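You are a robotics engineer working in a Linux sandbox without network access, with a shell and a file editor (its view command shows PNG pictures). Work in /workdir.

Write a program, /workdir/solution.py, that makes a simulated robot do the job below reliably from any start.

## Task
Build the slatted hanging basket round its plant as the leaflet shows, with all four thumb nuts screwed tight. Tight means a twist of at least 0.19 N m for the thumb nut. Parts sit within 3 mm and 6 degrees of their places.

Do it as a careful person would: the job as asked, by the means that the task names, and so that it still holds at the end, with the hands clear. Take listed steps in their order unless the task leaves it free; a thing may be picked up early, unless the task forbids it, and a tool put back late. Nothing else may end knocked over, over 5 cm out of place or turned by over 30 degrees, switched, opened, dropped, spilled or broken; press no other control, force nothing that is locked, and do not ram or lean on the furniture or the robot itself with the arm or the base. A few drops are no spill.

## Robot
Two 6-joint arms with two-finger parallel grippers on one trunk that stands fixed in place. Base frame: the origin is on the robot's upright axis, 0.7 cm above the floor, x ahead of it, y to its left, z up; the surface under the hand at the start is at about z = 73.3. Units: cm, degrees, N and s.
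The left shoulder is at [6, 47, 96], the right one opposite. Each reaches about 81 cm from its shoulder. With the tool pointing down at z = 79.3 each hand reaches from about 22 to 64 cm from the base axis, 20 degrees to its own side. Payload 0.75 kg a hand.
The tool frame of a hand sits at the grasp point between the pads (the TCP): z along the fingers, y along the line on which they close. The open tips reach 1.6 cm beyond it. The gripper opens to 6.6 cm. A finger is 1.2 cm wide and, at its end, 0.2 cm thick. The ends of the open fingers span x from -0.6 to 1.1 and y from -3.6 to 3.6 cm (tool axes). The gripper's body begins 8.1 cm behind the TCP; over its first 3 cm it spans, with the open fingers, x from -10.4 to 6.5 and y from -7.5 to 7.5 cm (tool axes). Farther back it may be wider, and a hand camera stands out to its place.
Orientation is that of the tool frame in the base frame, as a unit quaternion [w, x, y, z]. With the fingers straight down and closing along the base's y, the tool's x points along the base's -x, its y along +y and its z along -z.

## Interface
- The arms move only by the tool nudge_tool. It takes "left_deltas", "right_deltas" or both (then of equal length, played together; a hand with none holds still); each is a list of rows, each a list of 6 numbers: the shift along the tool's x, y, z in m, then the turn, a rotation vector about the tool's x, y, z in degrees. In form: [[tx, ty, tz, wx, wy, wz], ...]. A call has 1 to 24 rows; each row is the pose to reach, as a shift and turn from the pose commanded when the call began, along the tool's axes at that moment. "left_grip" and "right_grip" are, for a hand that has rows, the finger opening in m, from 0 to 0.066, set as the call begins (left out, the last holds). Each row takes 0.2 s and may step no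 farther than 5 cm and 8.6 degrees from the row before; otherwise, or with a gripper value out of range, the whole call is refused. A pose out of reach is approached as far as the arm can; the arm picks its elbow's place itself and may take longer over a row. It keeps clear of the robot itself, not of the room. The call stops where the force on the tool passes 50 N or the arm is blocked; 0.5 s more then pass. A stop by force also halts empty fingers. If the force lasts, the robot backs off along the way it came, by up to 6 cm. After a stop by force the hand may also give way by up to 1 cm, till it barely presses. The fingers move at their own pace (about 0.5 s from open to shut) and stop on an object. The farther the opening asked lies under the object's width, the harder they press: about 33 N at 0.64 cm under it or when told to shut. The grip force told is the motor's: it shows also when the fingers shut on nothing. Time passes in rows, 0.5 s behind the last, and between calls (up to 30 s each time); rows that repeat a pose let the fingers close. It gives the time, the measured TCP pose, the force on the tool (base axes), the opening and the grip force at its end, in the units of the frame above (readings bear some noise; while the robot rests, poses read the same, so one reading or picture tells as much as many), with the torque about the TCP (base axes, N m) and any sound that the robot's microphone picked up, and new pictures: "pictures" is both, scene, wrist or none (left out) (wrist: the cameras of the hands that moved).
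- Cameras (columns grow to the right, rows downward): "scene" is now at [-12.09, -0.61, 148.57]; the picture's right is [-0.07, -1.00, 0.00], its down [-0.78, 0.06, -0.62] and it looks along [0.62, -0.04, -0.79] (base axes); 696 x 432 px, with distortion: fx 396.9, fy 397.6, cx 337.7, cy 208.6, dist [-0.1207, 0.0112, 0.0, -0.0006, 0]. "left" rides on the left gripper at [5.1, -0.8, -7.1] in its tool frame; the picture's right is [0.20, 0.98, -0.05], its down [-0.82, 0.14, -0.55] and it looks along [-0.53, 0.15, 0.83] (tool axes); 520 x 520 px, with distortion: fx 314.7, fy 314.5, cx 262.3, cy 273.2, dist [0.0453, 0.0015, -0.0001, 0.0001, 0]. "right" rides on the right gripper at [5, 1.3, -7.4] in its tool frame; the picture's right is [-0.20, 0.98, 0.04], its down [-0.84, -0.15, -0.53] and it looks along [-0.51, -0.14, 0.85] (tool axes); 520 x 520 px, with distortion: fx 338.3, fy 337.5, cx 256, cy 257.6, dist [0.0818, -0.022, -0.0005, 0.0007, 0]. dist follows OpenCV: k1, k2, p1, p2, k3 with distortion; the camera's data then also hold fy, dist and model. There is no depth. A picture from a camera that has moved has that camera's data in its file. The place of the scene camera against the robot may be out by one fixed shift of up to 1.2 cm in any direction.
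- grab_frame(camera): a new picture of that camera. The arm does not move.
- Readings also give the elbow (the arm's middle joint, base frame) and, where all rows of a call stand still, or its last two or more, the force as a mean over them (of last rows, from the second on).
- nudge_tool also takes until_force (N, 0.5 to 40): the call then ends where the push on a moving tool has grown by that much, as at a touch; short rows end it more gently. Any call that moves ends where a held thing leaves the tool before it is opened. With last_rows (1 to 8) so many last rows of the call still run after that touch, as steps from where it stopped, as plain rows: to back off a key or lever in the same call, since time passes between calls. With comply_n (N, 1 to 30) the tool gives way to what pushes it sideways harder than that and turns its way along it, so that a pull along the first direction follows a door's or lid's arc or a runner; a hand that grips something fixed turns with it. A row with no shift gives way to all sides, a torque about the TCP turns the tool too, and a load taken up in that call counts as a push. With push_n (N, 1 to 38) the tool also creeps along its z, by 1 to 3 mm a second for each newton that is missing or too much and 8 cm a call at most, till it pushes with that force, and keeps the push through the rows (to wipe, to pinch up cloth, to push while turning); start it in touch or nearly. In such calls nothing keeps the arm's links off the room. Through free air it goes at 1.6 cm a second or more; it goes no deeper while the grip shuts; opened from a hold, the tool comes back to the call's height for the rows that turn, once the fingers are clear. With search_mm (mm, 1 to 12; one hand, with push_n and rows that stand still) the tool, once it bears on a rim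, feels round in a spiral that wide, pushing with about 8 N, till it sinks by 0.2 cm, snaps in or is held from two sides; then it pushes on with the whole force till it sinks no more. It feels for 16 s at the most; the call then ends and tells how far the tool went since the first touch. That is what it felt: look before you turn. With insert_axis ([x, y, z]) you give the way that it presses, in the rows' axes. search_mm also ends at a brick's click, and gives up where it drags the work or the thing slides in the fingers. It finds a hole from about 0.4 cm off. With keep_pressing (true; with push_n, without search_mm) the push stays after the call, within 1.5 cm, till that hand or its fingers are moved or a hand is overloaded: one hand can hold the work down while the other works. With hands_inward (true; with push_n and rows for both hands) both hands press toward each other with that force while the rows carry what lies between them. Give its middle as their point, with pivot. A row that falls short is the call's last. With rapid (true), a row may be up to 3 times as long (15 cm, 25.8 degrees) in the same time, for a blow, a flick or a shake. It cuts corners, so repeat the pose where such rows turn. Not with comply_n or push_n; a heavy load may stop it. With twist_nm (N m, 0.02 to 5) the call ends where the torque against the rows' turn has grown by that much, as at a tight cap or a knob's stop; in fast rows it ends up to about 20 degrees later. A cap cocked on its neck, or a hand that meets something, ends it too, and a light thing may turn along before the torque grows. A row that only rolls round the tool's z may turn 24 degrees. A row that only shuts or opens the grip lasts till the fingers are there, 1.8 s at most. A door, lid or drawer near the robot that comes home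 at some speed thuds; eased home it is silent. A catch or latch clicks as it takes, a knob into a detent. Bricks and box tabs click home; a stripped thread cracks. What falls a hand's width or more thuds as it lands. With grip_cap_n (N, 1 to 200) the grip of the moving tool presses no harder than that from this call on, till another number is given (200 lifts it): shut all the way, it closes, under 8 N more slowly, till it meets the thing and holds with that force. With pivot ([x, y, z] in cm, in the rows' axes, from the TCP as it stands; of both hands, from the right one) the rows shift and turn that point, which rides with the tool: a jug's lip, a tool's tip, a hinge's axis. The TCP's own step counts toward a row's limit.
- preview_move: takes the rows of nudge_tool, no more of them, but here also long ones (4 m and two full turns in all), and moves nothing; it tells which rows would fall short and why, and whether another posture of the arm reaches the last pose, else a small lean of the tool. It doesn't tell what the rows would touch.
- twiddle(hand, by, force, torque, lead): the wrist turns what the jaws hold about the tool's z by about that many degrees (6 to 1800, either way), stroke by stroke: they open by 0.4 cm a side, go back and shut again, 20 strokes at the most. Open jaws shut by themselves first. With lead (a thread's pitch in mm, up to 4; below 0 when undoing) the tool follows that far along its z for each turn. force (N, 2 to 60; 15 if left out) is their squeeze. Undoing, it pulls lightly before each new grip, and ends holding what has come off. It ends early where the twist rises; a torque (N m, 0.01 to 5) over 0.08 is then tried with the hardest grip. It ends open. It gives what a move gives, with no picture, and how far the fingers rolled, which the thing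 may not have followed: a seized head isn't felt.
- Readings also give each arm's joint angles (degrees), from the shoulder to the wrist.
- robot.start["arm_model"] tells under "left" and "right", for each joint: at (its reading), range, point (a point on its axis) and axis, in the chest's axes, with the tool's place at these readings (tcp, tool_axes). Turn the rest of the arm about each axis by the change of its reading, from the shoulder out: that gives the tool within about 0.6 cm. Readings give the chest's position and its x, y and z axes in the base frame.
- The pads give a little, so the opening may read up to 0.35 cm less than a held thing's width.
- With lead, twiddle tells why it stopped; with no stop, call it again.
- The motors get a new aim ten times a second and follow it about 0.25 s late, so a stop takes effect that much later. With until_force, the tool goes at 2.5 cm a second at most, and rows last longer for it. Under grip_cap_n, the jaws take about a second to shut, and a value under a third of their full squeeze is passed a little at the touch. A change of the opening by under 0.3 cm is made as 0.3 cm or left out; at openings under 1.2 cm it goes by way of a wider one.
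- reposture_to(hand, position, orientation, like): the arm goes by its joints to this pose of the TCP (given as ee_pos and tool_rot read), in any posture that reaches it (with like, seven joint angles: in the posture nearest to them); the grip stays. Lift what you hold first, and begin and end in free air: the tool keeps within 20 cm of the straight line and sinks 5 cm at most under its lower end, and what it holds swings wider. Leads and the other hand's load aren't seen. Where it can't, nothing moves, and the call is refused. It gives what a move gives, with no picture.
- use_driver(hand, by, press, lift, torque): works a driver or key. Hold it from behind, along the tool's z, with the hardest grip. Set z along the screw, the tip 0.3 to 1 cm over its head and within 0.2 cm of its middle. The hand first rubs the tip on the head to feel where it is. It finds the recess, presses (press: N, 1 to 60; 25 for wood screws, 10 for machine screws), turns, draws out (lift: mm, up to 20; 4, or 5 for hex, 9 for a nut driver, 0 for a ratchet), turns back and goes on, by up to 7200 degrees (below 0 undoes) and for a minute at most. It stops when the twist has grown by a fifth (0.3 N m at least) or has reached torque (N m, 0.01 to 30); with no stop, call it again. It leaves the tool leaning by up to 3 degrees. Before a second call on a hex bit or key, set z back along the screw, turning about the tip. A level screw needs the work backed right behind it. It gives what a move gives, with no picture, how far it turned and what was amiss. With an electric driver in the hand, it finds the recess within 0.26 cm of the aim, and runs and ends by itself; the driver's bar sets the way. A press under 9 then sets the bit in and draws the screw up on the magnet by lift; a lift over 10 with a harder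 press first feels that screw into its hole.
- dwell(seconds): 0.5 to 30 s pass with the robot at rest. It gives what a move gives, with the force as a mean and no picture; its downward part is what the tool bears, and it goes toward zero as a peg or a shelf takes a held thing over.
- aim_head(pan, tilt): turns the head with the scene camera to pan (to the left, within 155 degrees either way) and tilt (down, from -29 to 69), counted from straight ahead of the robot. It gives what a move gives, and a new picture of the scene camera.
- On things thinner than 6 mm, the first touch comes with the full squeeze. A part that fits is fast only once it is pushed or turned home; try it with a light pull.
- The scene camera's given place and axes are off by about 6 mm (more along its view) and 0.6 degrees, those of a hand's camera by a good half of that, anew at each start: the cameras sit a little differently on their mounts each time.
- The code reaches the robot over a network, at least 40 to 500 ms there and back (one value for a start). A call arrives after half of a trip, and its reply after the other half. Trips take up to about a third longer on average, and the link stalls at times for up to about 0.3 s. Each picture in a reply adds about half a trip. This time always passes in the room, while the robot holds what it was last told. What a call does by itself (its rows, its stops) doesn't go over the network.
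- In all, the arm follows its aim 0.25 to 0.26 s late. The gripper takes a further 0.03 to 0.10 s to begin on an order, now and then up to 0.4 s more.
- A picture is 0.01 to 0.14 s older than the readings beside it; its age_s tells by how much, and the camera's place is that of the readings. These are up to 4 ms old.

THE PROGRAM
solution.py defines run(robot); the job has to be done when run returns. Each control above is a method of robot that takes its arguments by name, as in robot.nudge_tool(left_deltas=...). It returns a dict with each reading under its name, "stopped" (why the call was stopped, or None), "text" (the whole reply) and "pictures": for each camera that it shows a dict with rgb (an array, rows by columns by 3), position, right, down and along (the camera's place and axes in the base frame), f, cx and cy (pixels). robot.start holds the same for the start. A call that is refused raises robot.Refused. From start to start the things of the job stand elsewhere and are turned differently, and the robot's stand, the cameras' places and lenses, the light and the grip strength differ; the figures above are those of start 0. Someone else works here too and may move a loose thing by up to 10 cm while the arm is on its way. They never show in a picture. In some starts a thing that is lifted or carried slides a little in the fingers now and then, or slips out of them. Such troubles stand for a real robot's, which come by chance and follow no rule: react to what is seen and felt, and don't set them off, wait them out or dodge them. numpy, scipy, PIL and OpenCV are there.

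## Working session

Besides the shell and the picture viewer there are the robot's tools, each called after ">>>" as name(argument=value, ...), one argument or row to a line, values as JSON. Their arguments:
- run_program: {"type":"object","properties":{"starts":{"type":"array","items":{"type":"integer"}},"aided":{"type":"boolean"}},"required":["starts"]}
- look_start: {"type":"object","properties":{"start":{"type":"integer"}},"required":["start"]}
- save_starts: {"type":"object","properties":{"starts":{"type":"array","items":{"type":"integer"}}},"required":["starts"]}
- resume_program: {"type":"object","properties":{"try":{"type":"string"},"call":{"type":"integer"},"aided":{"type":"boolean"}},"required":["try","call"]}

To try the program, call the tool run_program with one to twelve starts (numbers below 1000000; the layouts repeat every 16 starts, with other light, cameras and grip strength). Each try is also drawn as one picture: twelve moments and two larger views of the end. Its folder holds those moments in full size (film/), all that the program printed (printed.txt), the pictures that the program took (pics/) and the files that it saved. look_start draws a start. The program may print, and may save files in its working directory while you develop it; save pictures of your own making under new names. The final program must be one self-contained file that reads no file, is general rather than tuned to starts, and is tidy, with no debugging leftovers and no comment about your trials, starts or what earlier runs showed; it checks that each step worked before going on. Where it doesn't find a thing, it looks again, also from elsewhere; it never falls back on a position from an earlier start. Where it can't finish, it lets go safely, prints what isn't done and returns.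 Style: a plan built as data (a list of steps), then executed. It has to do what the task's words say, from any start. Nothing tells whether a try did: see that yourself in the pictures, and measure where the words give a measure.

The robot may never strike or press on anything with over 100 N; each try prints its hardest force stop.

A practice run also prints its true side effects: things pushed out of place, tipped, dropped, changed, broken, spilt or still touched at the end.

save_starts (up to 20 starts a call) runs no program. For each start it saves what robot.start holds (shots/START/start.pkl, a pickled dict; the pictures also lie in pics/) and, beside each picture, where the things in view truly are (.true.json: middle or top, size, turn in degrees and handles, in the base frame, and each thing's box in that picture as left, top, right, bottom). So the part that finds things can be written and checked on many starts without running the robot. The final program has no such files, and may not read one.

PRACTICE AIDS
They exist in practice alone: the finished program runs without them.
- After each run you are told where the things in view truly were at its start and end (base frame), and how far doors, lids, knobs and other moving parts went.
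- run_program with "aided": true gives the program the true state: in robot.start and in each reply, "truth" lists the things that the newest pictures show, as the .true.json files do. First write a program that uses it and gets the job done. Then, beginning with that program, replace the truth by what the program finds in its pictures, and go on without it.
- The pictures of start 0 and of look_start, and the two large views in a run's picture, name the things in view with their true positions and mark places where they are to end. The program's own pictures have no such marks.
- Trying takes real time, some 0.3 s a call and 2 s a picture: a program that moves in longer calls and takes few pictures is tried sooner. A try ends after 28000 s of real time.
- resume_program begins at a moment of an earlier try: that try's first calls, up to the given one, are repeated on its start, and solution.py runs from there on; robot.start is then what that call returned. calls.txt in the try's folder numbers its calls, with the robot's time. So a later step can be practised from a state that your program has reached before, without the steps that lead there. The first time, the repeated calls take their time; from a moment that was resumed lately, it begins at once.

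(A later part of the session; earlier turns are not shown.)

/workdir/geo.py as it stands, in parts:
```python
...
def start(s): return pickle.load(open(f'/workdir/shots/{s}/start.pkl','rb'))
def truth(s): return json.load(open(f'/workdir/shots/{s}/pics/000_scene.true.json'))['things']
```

View /workdir/tmp/m.jpg

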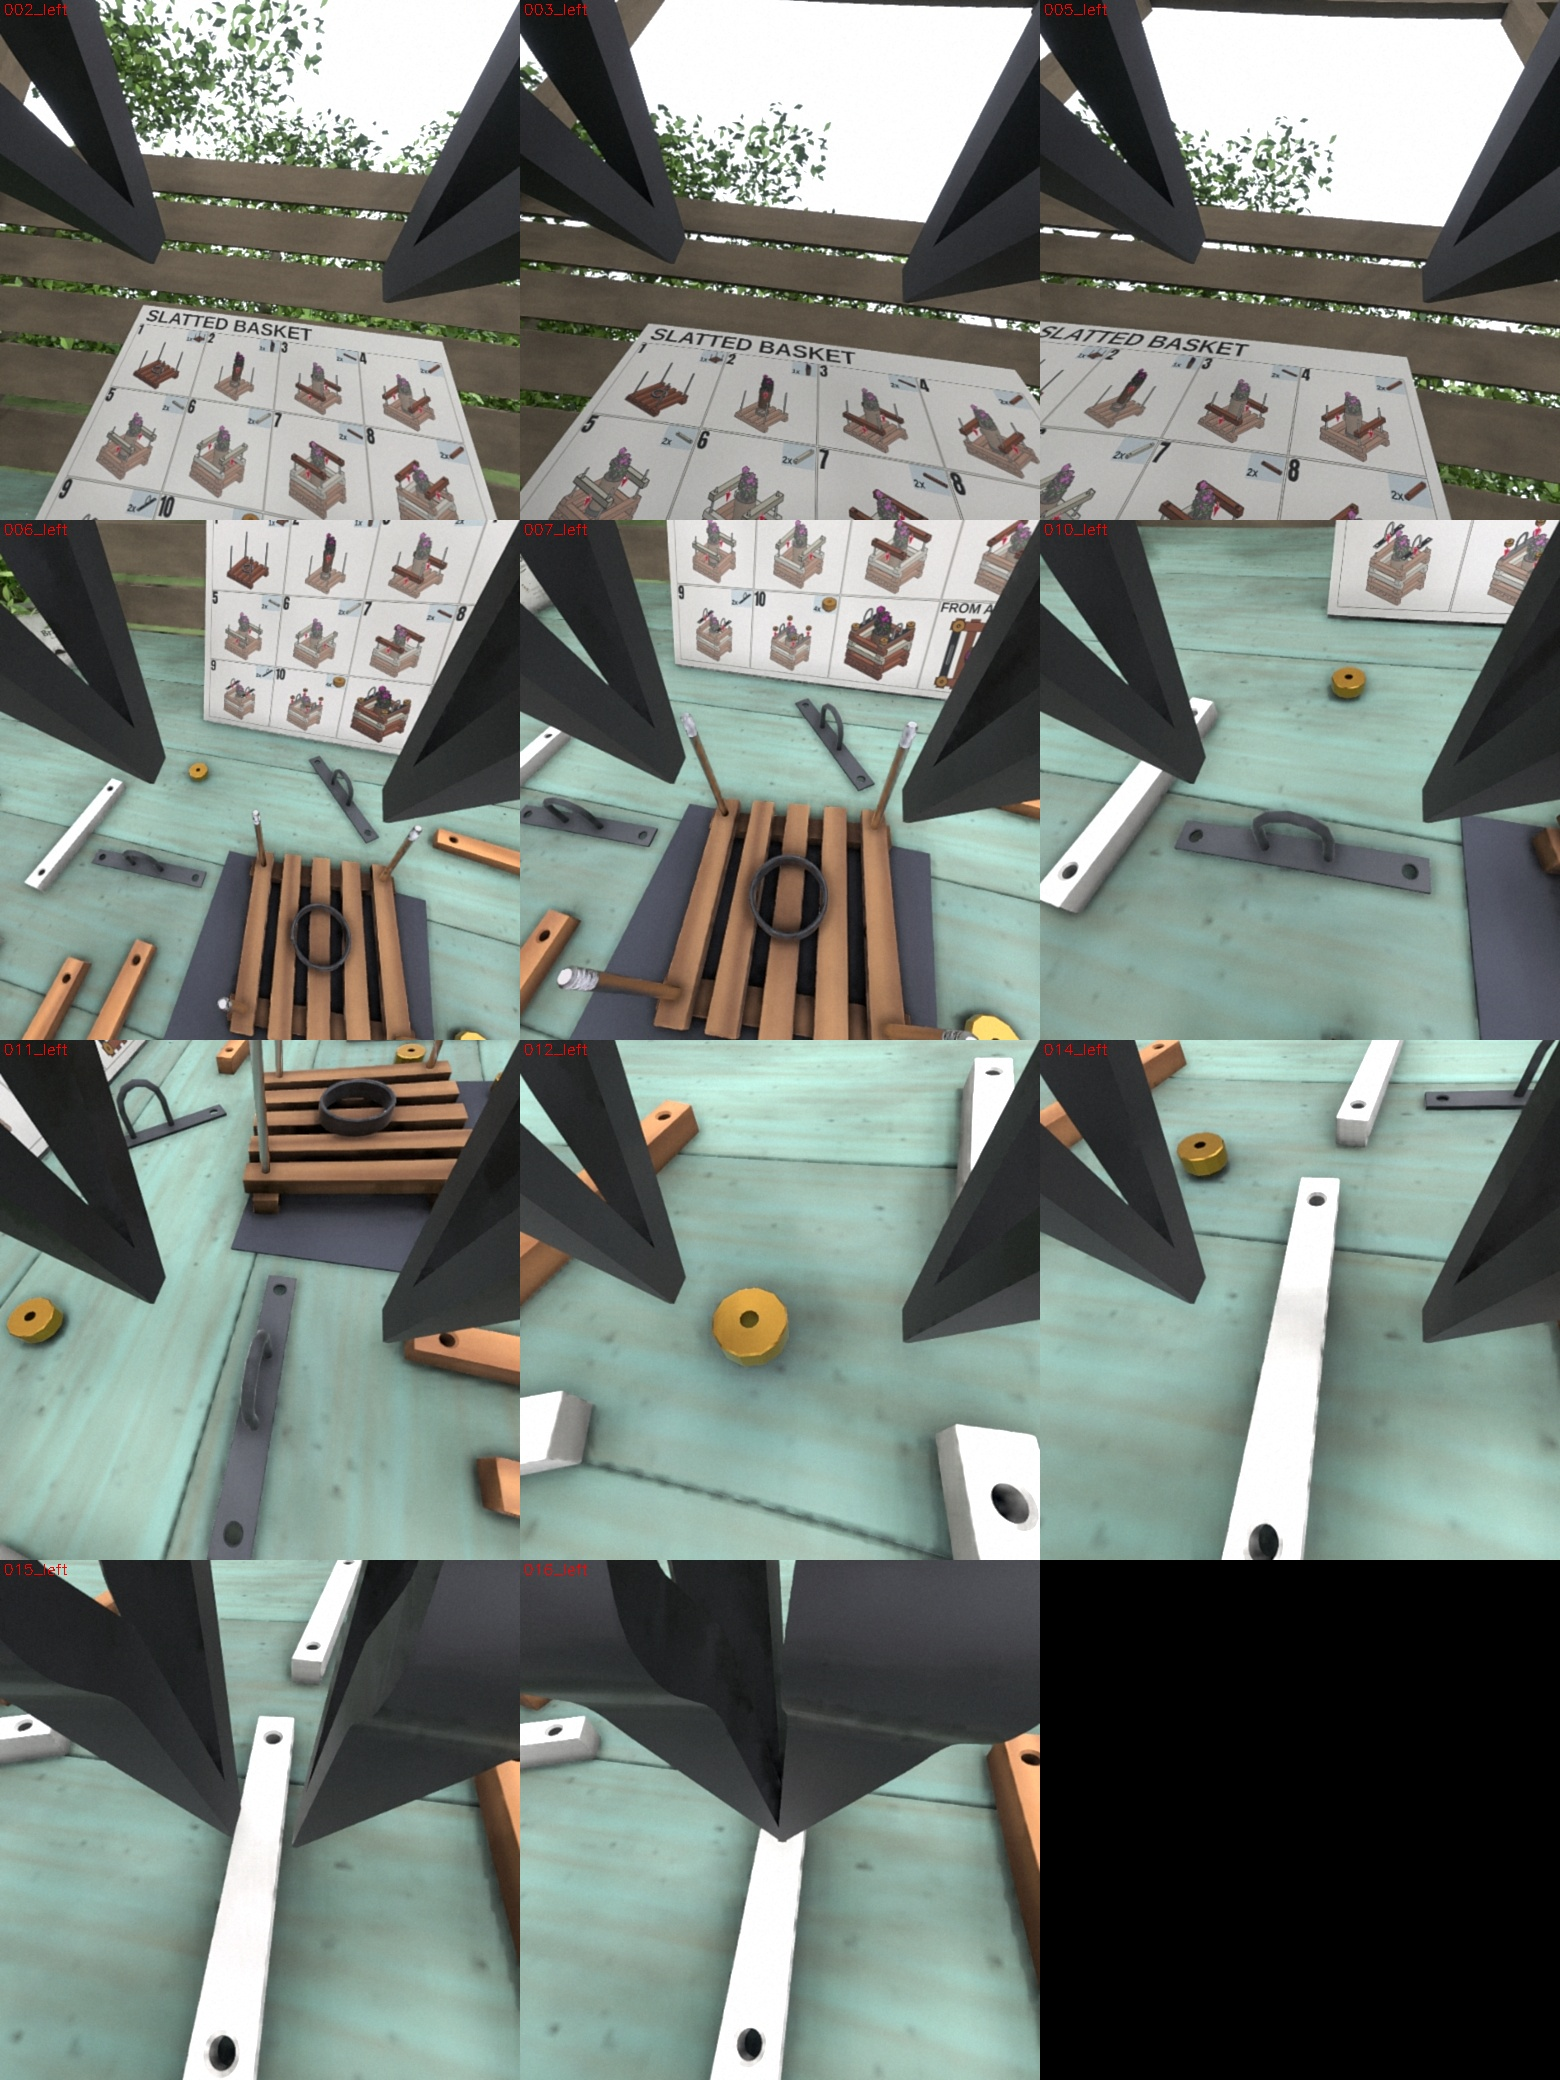

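```bash
cd /workdir; cat > kin.py <<'EOF'
import numpy as np
from scipy.spatial.transform import Rotation as Rot
def rx(a):
    c,s=np.cos(np.radians(a)),np.sin(np.radians(a)); return np.array([[1,0,0],[0,c,-s],[0,s,c]])
def ry(a):
    c,s=np.cos(np.radians(a)),np.sin(np.radians(a)); return np.array([[c,0,s],[0,1,0],[-s,0,c]])
def rz(a):
    c,s=np.cos(np.radians(a)),np.sin(np.radians(a)); return np.array([[c,-s,0],[s,c,0],[0,0,1]])
def quat(q): return Rot.from_quat([q[1],q[2],q[3],q[0]]).as_matrix()
SH={'left':np.array([6.,47,96]),'right':np.array([6.,-47,96])}
SG={'left':-1,'right':1}
R0=np.array([[0,0,1.],[0,1,0],[-1,0,0]])
UP=np.array([5.955,0,30]);FORE=30.;HAND=19.97
def joints(o,h):
    a=o[h+'_joint angles'] if isinstance(o,dict) else o
    s=SG[h]
    return np.array([s*a[0],a[1],a[3],s*a[4],a[5],s*a[6]])
def fk(h,q):
    A=rz(q[0])@ry(q[1]); B=A@ry(q[2]-90); C=B@rx(q[3])@ry(q[4])@rx(q[5])
    return SH[h]+A@UP+B[:,0]*FORE+C[:,0]*HAND, C@R0
def ik(h,p,R):
    w=p-R[:,2]*HAND-SH[h]
    q0=np.degrees(np.arctan2(w[1],w[0])); r=np.hypot(w[0],w[1]); d=np.linalg.norm(w); u=np.linalg.norm(UP)
    c=(d*d+u*u-FORE**2)/(2*d*u)
    if c>1: return None
    off=np.degrees(np.arctan2(UP[0],UP[2]))
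    q1=np.degrees(np.arctan2(r,w[2])-np.arccos(c))-off
    q2=np.degrees(np.arccos((d*d-u*u-FORE**2)/(2*u*FORE)))+off
    M=(rz(q0)@ry(q1+q2-90)).T@R@R0.T
    q4=np.degrees(np.arccos(np.clip(M[0,0],-1,1)))
    q3=np.degrees(np.arctan2(M[1,0],-M[2,0])); q5=np.degrees(np.arctan2(M[0,1],M[0,2]))
    return np.array([q0,q1,q2,q3,q4,q5])
def down(yaw, tilt=0, tdir=None):
    tdir=yaw if tdir is None else tdir
    R=rz(yaw)@np.diag([-1.,1,-1])
    ax=np.array([np.sin(np.radians(tdir)),-np.cos(np.radians(tdir)),0])
    return Rot.from_rotvec(ax*np.radians(tilt)).as_matrix()@R
def rv(R): return np.degrees(Rot.from_matrix(R).as_rotvec())
EOF
python3 -c "
from kin import *; from geo import *
np.set_printoptions(precision=2,suppress=True,linewidth=150)
for s in (0,1,4,11):
  d=start(s)
  for h in SH:
    m=d['arm_model'][h]; p,R=fk(h,joints(m['at'],h))
    print(p-[0,0,96]-m['tcp'],rv(R@np.array(m['tool_axes'])),p-d[h+'_ee_pos'],d['chest position'])
for o in pickle.load(open('runs/003_start0/log.pkl','rb'))[1:-1]:
    h='left';q=joints(o,h);p,R=fk(h,q)
    print(p-o[h+'_ee_pos'],rv(R@quat(o[h+'_tool_rot']).T),ik(h,np.array(o[h+'_ee_pos']),quat(o[h+'_tool_rot']))-q,o['chest position'],o['chest axes'][0])
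for s in range(16):
  d=start(s)
  for h in SH:
    p=d['pictures'][h];R=quat(d[h+'_tool_rot'])
    print(s,h[0],R.T@(p['position']-d[h+'_ee_pos']),R.T@p['along'],R.T@p['right'],p['f'],p['cx'],p['cy'],p['dist'][:2])
"

```

```text
[-0.01 -0.    0.  ] [-0.    0.04 -0.05] [ 0.01 -0.01  0.  ] [-0.03, 0.0, 96.0]
[-0.01 -0.    0.01] [0.   0.05 0.04] [-0.02 -0.02  0.01] [-0.03, 0.0, 96.0]
[-0.01 -0.    0.01] [-0.    0.05 -0.05] [-0.01  0.01  0.01] [0.02, 0.02, 96.0]
[-0.  0.  0.] [0.01 0.05 0.04] [-0.    0.01  0.  ] [0.02, 0.02, 96.0]
[-0.01  0.   -0.  ] [ 0.01  0.05 -0.05] [-0.02  0.01 -0.01] [0.0, -0.01, 96.0]
[-0.01  0.    0.01] [0.   0.04 0.04] [-0.01  0.02 -0.01] [0.0, -0.01, 96.0]
[-0.01  0.    0.01] [ 0.    0.05 -0.05] [-0.03 -0.02  0.02] [0.01, -0.01, 96.01]
[-0.01  0.01 -0.  ] [0.   0.05 0.05] [ 0.01 -0.   -0.  ] [0.01, -0.01, 96.01]
[-0.01 -0.02  0.01] [ 0.06  0.07 -0.07] [ 0.01  0.03  0.04  0.15  0.07 -0.23] [-0.03, 0.0, 96.0] [1.0, 0.0, 0.0]
[0.   0.01 0.04] [ 0.   -0.05 -0.03] [-0.02  0.04 -0.03 -0.08 -0.02  0.03] [-0.03, 0.0, 96.0] [1.0, 0.0, 0.0]
[ 0.02  0.04 -0.06] [ 0.12  0.13 -0.  ] [-0.04  0.02 -0.06  0.07  0.1  -0.12] [-0.03, 0.0, 96.0] [1.0, 0.0, 0.0]
[ 0.01 -0.01  0.03] [-0.04 -0.01 -0.04] [-0.01 -0.02  0.1   0.02 -0.05 -0.04] [-0.03, 0.0, 96.0] [1.0, 0.0, 0.0]
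[-0.02  0.03  0.02] [-0.05  0.01  0.03] [-0.02  0.14 -0.23  0.04  0.11  0.  ] [-0.03, 0.0, 96.0] [1.0, 0.0, 0.0]
[ 0.    0.01 -0.03] [ 0.13  0.04 -0.02] [ 0.03 -0.08  0.09 -0.11 -0.09  0.05] [-0.03, 0.0, 96.0] [1.0, 0.0, 0.0]
[-0.02  0.03 -0.04] [ 0.06  0.03 -0.03] [-0.   -0.02 -0.05 -0.05  0.03 -0.01] [-0.03, 0.0, 96.0] [1.0, 0.0, 0.0]
[ 0.   -0.02 -0.01] [ 0.04  0.07 -0.02] [ 0.02 -0.08  0.12 -0.02 -0.12  0.  ] [-0.03, 0.0, 96.0] [1.0, 0.0, 0.0]
[-0.03  0.04 -0.03] [-0.06  0.1   0.05] [-0.08 -0.05  0.02  0.08 -0.07 -0.09] [-0.03, 0.0, 96.0] [1.0, 0.0, 0.0]
[ 0.01 -0.01  0.  ] [-0.07  0.14 -0.08] [-0.05 -0.06  0.13  0.15 -0.2  -0.26] [-0.03, 0.0, 96.0] [1.0, 0.0, 0.0]
[ 0.01  0.   -0.02] [-0.    0.01 -0.13] [-0.01 -0.04  0.03  0.    0.   -0.14] [-0.03, 0.0, 96.0] [1.0, 0.0, 0.0]
[-0.01 -0.04  0.  ] [-0.13  0.07 -0.02] [-0.02 -0.01  0.02  0.23 -0.06 -0.23] [-0.03, 0.0, 96.0] [1.0, 0.0, 0.0]
[-0.01  0.01  0.01] [ 0.01  0.03 -0.1 ] [-0.01  0.    0.01 -0.02 -0.04 -0.1 ] [-0.03, 0.0, 96.0] [1.0, 0.0, 0.0]
0 l [ 5.09 -0.82 -6.96] [-0.53  0.15  0.83] [ 0.2   0.98 -0.05] 314.7 262.3 273.2 [0.05 0.  ]
0 r [ 5.1   1.26 -7.23] [-0.51 -0.14  0.85] [-0.2   0.98  0.04] 338.3 256.0 257.6 [ 0.08 -0.02]
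1 l [ 5.43 -1.92 -7.09] [-0.64  0.1   0.76] [0.22 0.97 0.06] 289.4 265.1 261.7 [ 0.07 -0.02]
1 r [ 5.15  1.43 -6.8 ] [-0.59 -0.22  0.78] [-0.24  0.97  0.09] 297.7 260.2 258.2 [ 0.06 -0.02]
2 l [ 5.26 -0.88 -7.1 ] [-0.51  0.2   0.84] [0.36 0.93 0.  ] 316.2 259.0 258.4 [ 0.1  -0.01]
2 r [ 5.18  2.03 -6.75] [-0.62 -0.15  0.77] [-0.25  0.97 -0.02] 375.4 252.5 255.9 [ 0.03 -0.  ]
3 l [ 4.92 -0.9  -7.06] [-0.62  0.15  0.77] [0.31 0.95 0.06] 325.4 254.0 271.3 [ 0.05 -0.01]
3 r [ 5.32  2.03 -7.14] [-0.56 -0.13  0.82] [-0.29  0.96 -0.05] 320.7 260.4 256.5 [ 0.08 -0.01]
4 l [ 4.7  -1.05 -6.68] [-0.52  0.12  0.85] [0.24 0.97 0.01] 377.4 273.3 264.6 [ 0.07 -0.02]
4 r [ 5.42  1.18 -6.67] [-0.6  -0.09  0.79] [-0.29  0.95 -0.11] 330.3 267.9 254.3 [0.05 0.01]
5 l [ 4.68 -1.87 -7.08] [-0.61  0.16  0.78] [ 0.19  0.98 -0.05] 305.2 264.3 246.9 [ 0.07 -0.02]
5 r [ 4.76  1.62 -6.71] [-0.57 -0.19  0.8 ] [-0.21  0.97  0.09] 342.3 257.2 263.0 [ 0.06 -0.  ]
6 l [ 4.96 -1.57 -7.26] [-0.63  0.18  0.76] [ 0.19  0.98 -0.07] 340.0 269.6 261.0 [ 0.06 -0.03]
6 r [ 5.29  1.22 -6.92] [-0.49 -0.2   0.85] [-0.33  0.94  0.03] 299.8 263.7 266.1 [ 0.07 -0.04]
7 l [ 5.43 -1.61 -7.31] [-0.56  0.18  0.81] [ 0.22  0.97 -0.07] 367.1 268.5 258.2 [ 0.07 -0.02]
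7 r [ 5.33  1.14 -7.24] [-0.54 -0.13  0.83] [-0.29  0.96 -0.04] 364.1 262.8 251.0 [ 0.06 -0.02]
8 l [ 5.31 -1.26 -6.73] [-0.55  0.14  0.82] [0.28 0.96 0.02] 332.2 256.9 261.3 [ 0.04 -0.02]
8 r [ 5.19  2.   -6.64] [-0.63 -0.14  0.77] [-0.26  0.97 -0.03] 358.1 262.9 248.3 [ 0.03 -0.01]
9 l [ 5.26 -1.69 -6.81] [-0.56  0.18  0.81] [0.31 0.95 0.  ] 287.3 262.8 261.6 [ 0.1  -0.03]
9 r [ 5.32  1.15 -6.72] [-0.59 -0.12  0.8 ] [-0.18  0.98  0.01] 329.9 269.6 254.9 [ 0.1  -0.02]
10 l [ 5.55 -1.84 -7.28] [-0.61  0.22  0.76] [ 0.3   0.95 -0.03] 332.3 254.4 256.9 [0.04 0.01]
10 r [ 4.41  1.81 -6.69] [-0.63 -0.2   0.75] [-0.31  0.95 -0.02] 369.2 258.9 269.5 [ 0.1  -0.02]
11 l [ 5.58 -1.43 -7.1 ] [-0.61  0.21  0.76] [0.35 0.94 0.03] 350.9 249.9 255.7 [ 0.1  -0.02]
11 r [ 5.64  1.46 -7.19] [-0.58 -0.09  0.81] [-0.19  0.98 -0.03] 326.7 257.2 257.7 [ 0.07 -0.03]
12 l [ 5.13 -1.94 -7.11] [-0.61  0.1   0.78] [0.23 0.97 0.06] 332.2 257.6 275.6 [ 0.08 -0.01]
12 r [ 4.64  1.39 -6.7 ] [-0.64 -0.14  0.75] [-0.23  0.97 -0.01] 311.2 258.4 270.4 [ 0.06 -0.02]
13 l [ 4.88 -1.32 -7.16] [-0.53  0.11  0.84] [0.28 0.96 0.05] 318.5 264.5 251.6 [ 0.1  -0.02]
13 r [ 5.56  2.03 -7.16] [-0.63 -0.21  0.75] [-0.31  0.95 -0.  ] 306.4 255.5 259.0 [ 0.08 -0.02]
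14 l [ 5.12 -0.92 -6.95] [-0.59  0.12  0.8 ] [ 0.17  0.98 -0.03] 334.3 266.7 271.6 [ 0.04 -0.02]
14 r [ 4.99  1.37 -6.83] [-0.59 -0.2   0.78] [-0.33  0.94 -0.01] 324.0 254.3 263.0 [ 0.09 -0.02]
15 l [ 5.12 -1.73 -6.71] [-0.63  0.14  0.77] [0.31 0.95 0.08] 305.8 264.1 262.0 [0.03 0.  ]
15 r [ 5.07  1.48 -6.68] [-0.58 -0.18  0.79] [-0.23  0.97  0.06] 365.6 265.8 271.2 [ 0.08 -0.01]
```

>>> save_starts(
  starts=[16,17,18,19,20,21,22,23,24,25,26,27,28,29,30,31,32,48,1600,999984],
)

```text
shots/16: start.pkl, pics/000_scene.true.json, pics/000_right.true.json, pics/000_left.true.json
shots/17: start.pkl, pics/000_scene.true.json, pics/000_right.true.json, pics/000_left.true.json
shots/18: start.pkl, pics/000_scene.true.json, pics/000_right.true.json, pics/000_left.true.json
shots/19: start.pkl, pics/000_scene.true.json, pics/000_right.true.json, pics/000_left.true.json
shots/20: start.pkl, pics/000_scene.true.json, pics/000_right.true.json, pics/000_left.true.json
shots/21: start.pkl, pics/000_scene.true.json, pics/000_right.true.json, pics/000_left.true.json
shots/22: start.pkl, pics/000_scene.true.json, pics/000_right.true.json, pics/000_left.true.json
shots/23: start.pkl, pics/000_scene.true.json, pics/000_right.true.json, pics/000_left.true.json
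shots/24: start.pkl, pics/000_scene.true.json, pics/000_right.true.json, pics/000_left.true.json
shots/25: start.pkl, pics/000_scene.true.json, pics/000_right.true.json, pics/000_left.true.json
shots/26: start.pkl, pics/000_scene.true.json, pics/000_right.true.json, pics/000_left.true.json
shots/27: start.pkl, pics/000_scene.true.json, pics/000_right.true.json, pics/000_left.true.json
shots/28: start.pkl, pics/000_scene.true.json, pics/000_right.true.json, pics/000_left.true.json
shots/29: start.pkl, pics/000_scene.true.json, pics/000_right.true.json, pics/000_left.true.json
shots/30: start.pkl, pics/000_scene.true.json, pics/000_right.true.json, pics/000_left.true.json
shots/31: start.pkl, pics/000_scene.true.json, pics/000_right.true.json, pics/000_left.true.json
shots/32: start.pkl, pics/000_scene.true.json, pics/000_right.true.json, pics/000_left.true.json
shots/48: start.pkl, pics/000_scene.true.json, pics/000_right.true.json, pics/000_left.true.json
shots/1600: start.pkl, pics/000_scene.true.json, pics/000_right.true.json, pics/000_left.true.json
shots/999984: start.pkl, pics/000_scene.true.json, pics/000_right.true.json, pics/000_left.true.json
```

```bash
cd /workdir; python3 -c "
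from kin import *; from geo import *
np.set_printoptions(precision=2,suppress=True,linewidth=150)
for s in (0,16,32,48,1600,999984,1,17,2,18,4,20,14,30):
    t=truth(s);d=start(s)
    print(s,t[0]['size'][0],[(x['centre'],x['yaw']) for x in t[:3]],''.join(x['name'][0] for x in t),d['pictures']['scene']['f'],d['pictures']['left']['f'],d['left_ee_pos'])
for s in range(16,33):
    t=truth(s)
    print(s,''.join(x['name'][0] for x in t),max(x['tilt'] for x in t),t[0]['size'][0],truth(s%16)[0]['size'][0],end=' | ')
"

```

```text
0 13.9 [([48.2, 10.2, 79.8], -89.0), ([33.5, 14.4, 81.3], 159.0), ([39.0, 26.7, 74.0], -9.0)] spbbbbwwwwbbbbhh 396.9 314.7 [37.87, 17.78, 100.08]
16 13.9 [([48.2, 10.2, 79.8], -89.0), ([33.5, 14.4, 81.3], 159.0), ([39.0, 26.7, 74.0], -9.0)] spbbbbwwwwbbbbhh 337.4 379.6 [37.81, 18.01, 100.75]
32 13.9 [([48.2, 10.2, 79.8], -89.0), ([33.5, 14.4, 81.3], 159.0), ([39.0, 26.7, 74.0], -9.0)] spbbbbwwwwbbbbhh 422.5 369.5 [36.99, 19.52, 98.73]
48 13.9 [([48.2, 10.2, 79.8], -89.0), ([33.5, 14.4, 81.3], 159.0), ([39.0, 26.7, 74.0], -9.0)] spbbbbwwwwbbbbhh 302.8 323.7 [36.9, 19.74, 101.92]
1600 13.9 [([48.2, 10.2, 79.8], -89.0), ([33.4, 14.4, 81.3], 159.0), ([39.0, 26.7, 74.0], -9.0)] spbbbbwwwwbbbbhh 382.8 372.3 [36.12, 21.23, 103.07]
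999984 13.9 [([48.2, 10.2, 79.8], -89.0), ([33.5, 14.4, 81.3], 159.0), ([39.0, 26.7, 74.0], -9.0)] spbbbbwwwwbbbbhh 392.6 339.4 [35.69, 21.89, 101.9]
1 16.2 [([44.0, -17.3, 81.4], -96.0), ([43.4, -4.3, 83.0], 127.0), ([53.7, 10.1, 74.7], -63.0)] spbbbbwwwwbbbbhh 358.4 289.4 [37.0, 19.48, 103.17]
17 16.2 [([44.0, -17.3, 81.4], -96.0), ([43.4, -4.4, 83.0], 126.0), ([53.7, 10.1, 74.7], -63.0)] spbbbbwwwwbbbbhh 408.7 331.4 [34.58, 23.6, 109.54]
2 15.7 [([55.6, 0.6, 80.8], -23.0), ([32.6, -8.4, 82.3], 142.0), ([42.0, 31.9, 74.3], -171.0)] spbbbbwwwwbbbbhh 304.3 316.2 [37.29, 18.92, 99.42]
18 15.7 [([55.6, 0.6, 80.8], -23.0), ([32.6, -8.4, 82.3], 142.0), ([42.0, 31.9, 74.3], -171.0)] spbbbbwwwwbbbbhh 392.8 365.0 [33.03, 12.73, 100.44]
4 15.8 [([39.6, -37.1, 81.6], -105.0), ([24.3, -37.4, 83.2], 70.0), ([44.0, -54.4, 75.1], -172.0)] spbbbbwwwwbbbbhh 333.1 377.4 [28.82, 3.38, 104.98]
20 15.8 [([39.6, -37.1, 81.6], -105.0), ([24.3, -37.4, 83.2], 70.0), ([44.0, -54.4, 75.1], -172.0)] spbbbbwwwwbbbbhh 307.9 330.7 [35.15, 3.95, 96.68]
14 14.7 [([48.7, -37.5, 81.6], -101.0), ([35.8, -28.4, 83.1], 166.0), ([36.9, -64.6, 75.5], -176.0)] spbbbbwwwwbbbbhh 345.6 334.3 [34.12, 9.47, 97.15]
30 14.7 [([48.8, -37.5, 81.6], -101.0), ([35.8, -28.3, 83.1], 166.0), ([37.0, -64.6, 75.5], -176.0)] spbbbbwwwwbbbbhh 329.5 304.0 [35.05, 5.18, 101.54]
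16 spbbbbwwwwbbbbhh 4 13.9 13.9 | 17 spbbbbwwwwbbbbhh 0 16.2 16.2 | 18 spbbbbwwwwbbbbhh 1 15.7 15.7 | 19 spbbbbwwwwbbbbhh 0 14.4 14.4 | 20 spbbbbwwwwbbbbhh 0 15.8 15.8 | 21 spbbbbwwwwbbbbhh 0 14.8 14.8 | 22 spbbbbwwwwbbbbhh 0 14.2 14.2 | 23 spbbbbwwwwbbbbhh 0 14.2 14.2 | 24 spbbbbwwwwbbbbhh 0 14.1 14.1 | 25 spbbbbwwwwbbbbhh 0 15.5 15.5 | 26 spbbbbwwwwbbbbhh 1 14.9 14.9 | 27 spbbbbwwwwbbbbhh 5 16.2 16.2 | 28 spbbbbwwwwbbbbhh 0 14.6 14.6 | 29 spbbbbwwwwbbbbhh 0 15.5 15.5 | 30 spbbbbwwwwbbbbhh 0 14.7 14.7 | 31 spbbbbwwwwbbbbhh 0 14.1 14.1 | 32 spbbbbwwwwbbbbhh 4 13.9 13.9 | 
```

```bash
cd /workdir; cat > exp.py <<'EOF'
import numpy as np, cv2, pickle, os, time, sys
from kin import *
np.set_printoptions(precision=2,suppress=True,linewidth=200)
LOG=[]
class Arm:
    def __init__(s,robot,h):
        s.r=robot;s.h=h
        s.p=np.array(robot.start[h+'_ee_pos']);s.R=quat(robot.start[h+'_tool_rot'])
    def go(s,p,R=None,grip=None,pic=None,n=1,hold=0,tag='',**k):
        R=s.R if R is None else R
        p=np.array(p,float)
        d=s.R.T@(p-s.p); w=rv(s.R.T@R)
        n=int(max(n,np.ceil(np.linalg.norm(d)/4),np.ceil(np.linalg.norm(w)/8)))
        rows=[list(map(float,np.r_[d/100,w]*(i+1)/n)) for i in range(n)]
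        rows+=[rows[-1]]*hold
        a={s.h+'_deltas':rows}
        if grip is not None:a[s.h+'_grip']=grip/100
        if pic:a['pictures']=pic
        o=s.r.nudge_tool(**a,**k)
        s.p=p;s.R=R
        return s.note(o,tag)
    def note(s,o,tag=''):
        e=np.array(o[s.h+'_ee_pos'])-s.p
        qc=ik(s.h,s.p,s.R); q=joints(o,s.h)
        print(tag,s.h[0],o['clock'],'q',q,'dq',None if qc is None else q-qc,'e',e,o['stopped'] or '',o[s.h+'_force'])
        o['hand']=s.h;o['cmd']=(s.p,s.R);o['tag']=tag
        LOG.append(o)
        return o
    def goq(s,q,**k): return s.go(*fk(s.h,q),**k)
def save(): pickle.dump(LOG,open('log.pkl','wb'))
EOF
cat > solution.py <<'EOF'
import sys; sys.path.insert(0,'/workdir')
from exp import *
def run(robot):
    L=Arm(robot,'left');R=Arm(robot,'right')
    L.go(L.p,tag='still');L.go(L.p,hold=10,tag='still')
    R.go([30,-40,100])
    L.go([55,14,100],down(-5,40))
    for p in ([66,17,94],[65,0,94],[64,0,88],[65,17,88]): L.go(p,pic='wrist',tag='leaf')
    L.go([65,17,86],down(-5,20),pic='wrist',tag='leaf')
    L.go([62,0,88],down(-15,32),pic='wrist',tag='leaf')
    L.go([55,14,100],down(-5,30))
    L.go([42,18,98],down(-20))
    q0=ik('left',L.p,L.R)
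    for k in range(3): L.note(robot.dwell(seconds=1),'dwell')
    for k in range(3): L.go(L.p,tag='still')
    L.go(L.p,hold=10,tag='still10')
    sg=np.array([1,-1,1,1,1,1])
    for a in list(np.arange(.25,2.1,.25))+list(np.arange(1.75,-2.1,-.25))+list(np.arange(-1.75,.1,.25)):
        L.goq(q0+a*sg,tag='sw%.2f'%a,pic='wrist')
    for k in range(2): L.note(robot.dwell(seconds=2),'dwell')
    rng=np.random.default_rng(0)
    for k in range(36):
        while True:
            yaw=rng.uniform(-120,70);tilt=rng.uniform(0,25);td=rng.uniform(-180,180)
            Rk=down(yaw,tilt,td)
            p=np.array([48,10,0])+rz(yaw)@[rng.uniform(-10,0),rng.uniform(-5,5),rng.uniform(95,102)]
            q=ik('left',p,Rk)
            if q is not None and q[2]>30 and q[4]<120:break
        L.go((L.p+p)/2+[0,0,1],L.R@Rot.from_rotvec(np.radians(rv(L.R.T@Rk)/2)).as_matrix()) if np.linalg.norm(rv(L.R.T@Rk))>150 else None
        if k and abs(yaw-last)>150: L.go(L.p,down(-25))
        last=yaw
        L.go(p,Rk,pic='wrist',hold=2,tag='cal')
    save()
EOF
```

```text
(no output)
```

>>> run_program(
  starts=[0],
)

```text
start 0: the program ran to its end; ended at 205 s after 97 calls; force stops 0; side effects: none; picture: runs/005_start0/film.png
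truly, at the start (base frame, cm): slatted basket floor middle [48.2, 10.2, 79.8], turned -89.0 degrees; potted calibrachoa middle [33.5, 14.4, 81.3], turned 159.0 degrees; brown slat middle [39.0, 26.7, 74.0], turned -9.0 degrees; brown slat middle [58.1, -8.2, 74.0], turned -104.0 degrees; brown slat middle [37.6, -19.4, 74.0], turned 33.0 degrees; brown slat middle [32.4, -12.4, 74.0], turned -172.0 degrees; white slat middle [37.7, 41.1, 74.0], turned -3.0 degrees; white slat middle [41.2, -6.8, 74.0], turned 175.0 degrees; white slat middle [56.0, 37.8, 74.0], turned -13.0 degrees; white slat middle [42.5, 58.4, 74.0], turned 103.0 degrees; brown slat middle [53.7, 55.0, 74.0], turned -21.0 degrees; brown slat middle [36.9, 31.9, 74.0], turned -6.0 degrees; brown slat middle [32.8, -39.2, 74.0], turned -176.0 degrees; brown slat middle [51.6, -29.1, 74.0], turned 17.0 degrees; hanger strap middle [52.8, 28.6, 75.5], turned -95.0 degrees; hanger strap middle [64.5, 8.1, 75.5], turned 32.0 degrees
truly, at the end (base frame, cm): slatted basket floor middle [48.2, 10.2, 79.8], turned -89.0 degrees; potted calibrachoa middle [33.5, 14.4, 81.3], turned 159.0 degrees; brown slat middle [39.0, 26.7, 74.0], turned -9.0 degrees; brown slat middle [58.1, -8.2, 74.0], turned -104.0 degrees; brown slat middle [37.6, -19.4, 74.0], turned 33.0 degrees; brown slat middle [32.4, -12.4, 74.0], turned -172.0 degrees; white slat middle [37.7, 41.1, 74.0], turned -3.0 degrees; white slat middle [41.2, -6.8, 74.0], turned 175.0 degrees; white slat middle [56.0, 37.8, 74.0], turned -13.0 degrees; white slat middle [42.5, 58.4, 74.0], turned 103.0 degrees; brown slat middle [53.7, 55.0, 74.0], turned -21.0 degrees; brown slat middle [36.9, 31.9, 74.0], turned -6.0 degrees; brown slat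 middle [32.8, -39.2, 74.0], turned -176.0 degrees; brown slat middle [51.6, -29.1, 74.0], turned 17.0 degrees; hanger strap middle [52.8, 28.6, 75.5], turned -95.0 degrees; hanger strap middle [64.5, 8.1, 75.5], turned 32.0 degrees
5]
cal l 152.2 q [-35.4  21.2  73.3  -2.7  99.8 -12.4] dq [  8.56 -15.88  26.41   5.3   -9.11  23.06] e [ 0.35 10.66 -0.13]  [-4.9, 3.0, -2.1]
cal l 155.4 q [-30.6  24.8  71.6  -6.3  90.6  69. ] dq [  8.55 -11.75  19.85   2.29  -5.66  22.42] e [ 0.24  9.57 -0.08]  [-5.2, 3.1, -1.1]
cal l 160.0 q [-35.4  29.1  68.4   1.6  93.5 -68.2] dq [  7.46 -17.66  31.33   4.03 -14.24  21.14] e [ 0.23  9.8  -0.04]  [-5.2, 5.3, -1.6]
 l 162.8 q [-34.7  29.8  65.4   5.1  91.    8.1] dq [  7.14 -17.37  31.69   2.1  -15.68  19.01] e [ 0.15  8.86 -0.45]  [-3.6, 1.4, -0.3]
 l 164.0 q [-32.4  27.2  72.   -0.   82.3   6. ] dq [  8.36 -10.51  21.43  -0.    -9.42  21.76] e [ 0.46  8.87 -1.84]  [6.9, -4.6, 1.5]
cal l 167.3 q [-30.5  31.5  63.3   0.6  86.3  88.1] dq [  7.52 -12.78  22.91   0.32 -10.76  20.06] e [ 0.46  8.16 -0.14]  [-6.3, 3.1, -1.5]
cal l 171.6 q [-40.6  23.3  72.4   7.6  88.  -36. ] dq [  7.69 -19.45  37.3    0.75 -18.53  18.6 ] e [-0.07  9.79 -2.06]  [1.1, -0.8, -2.5]
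cal l 175.6 q [-26.3  30.   55.8 -14.4  94.9  87.7] dq [  8.37 -10.8   18.99  -0.34  -3.25  22.52] e [ 0.1   8.56 -0.06]  [-6.9, 2.9, -2.8]
 l 178.6 q [-30.4  14.9  88.1 -16.4  61.3   5.9] dq [ 11.72  -8.47  15.73 -10.41  -0.93  29.15] e [-0.2   9.35 -1.58]  [4.8, -4.2, 0.7]
 l 180.2 q [-36.3  25.   67.2  -0.4  87.1   1.6] dq [  7.75 -20.46  36.03  -0.4  -16.27  20.65] e [-0.48  9.39 -0.22]  [-4.4, 3.7, -2.4]
cal l 183.8 q [ -44.5   14.8   95.5   10.2   53.7 -105.3] dq [  9.15 -16.04  28.14  -5.31 -15.58  21.13] e [-0.78 10.03 -1.55]  [4.8, -4.7, -1.1]
cal l 186.8 q [-42.1  25.4  74.5  12.9  93.9 -44.7] dq [  6.89 -22.39  39.23   4.43 -21.04  16.53] e [ 0.31 10.26 -0.1 ]  [-4.6, 4.1, -2.4]
cal l 189.8 q [-32.1  12.   99.    6.6  61.6  29.4] dq [12.35 -8.43 15.16 -2.91 -9.02 25.45] e [ 1.51  9.69 -1.35]  [5.4, -3.9, 0.8]
cal l 193.0 q [-25.7  26.4  63.4 -19.3  99.2 -35.2] dq [ 8.95 -8.73 14.99  2.12  1.25 23.6 ] e [ 0.15  9.49 -0.2 ]  [-6.5, 3.1, -2.5]
cal l 195.2 q [-36.1  12.4  92.   -0.8  74.7 -11.6] dq [ 11.13 -11.59  20.19  -1.14  -7.17  24.1 ] e [ 0.63 10.6  -1.38]  [4.8, -3.9, 0.2]
cal l 197.4 q [-44.4  11.9  93.8  10.2  69.7 -57.4] dq [  9.1  -18.41  29.65  -0.79 -15.04  20.11] e [-0.33 10.88 -0.55]  [-1.0, 1.8, -1.1]
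cal l 201.5 q [-32.6  22.7  81.3  16.3  60.7  57.8] dq [  9.01 -11.73  19.6   -3.83 -14.53  19.33] e [ 0.69  7.72 -0.04]  [-4.9, 3.2, -0.2]
cal l 205.3 q [-34.4  28.8  68.7  -8.2  84.5 -32.5] dq [  7.69 -13.45  26.44  -0.28  -8.79  22.47] e [-0.44  9.16 -1.53]  [5.1, -4.0, 0.1]
```

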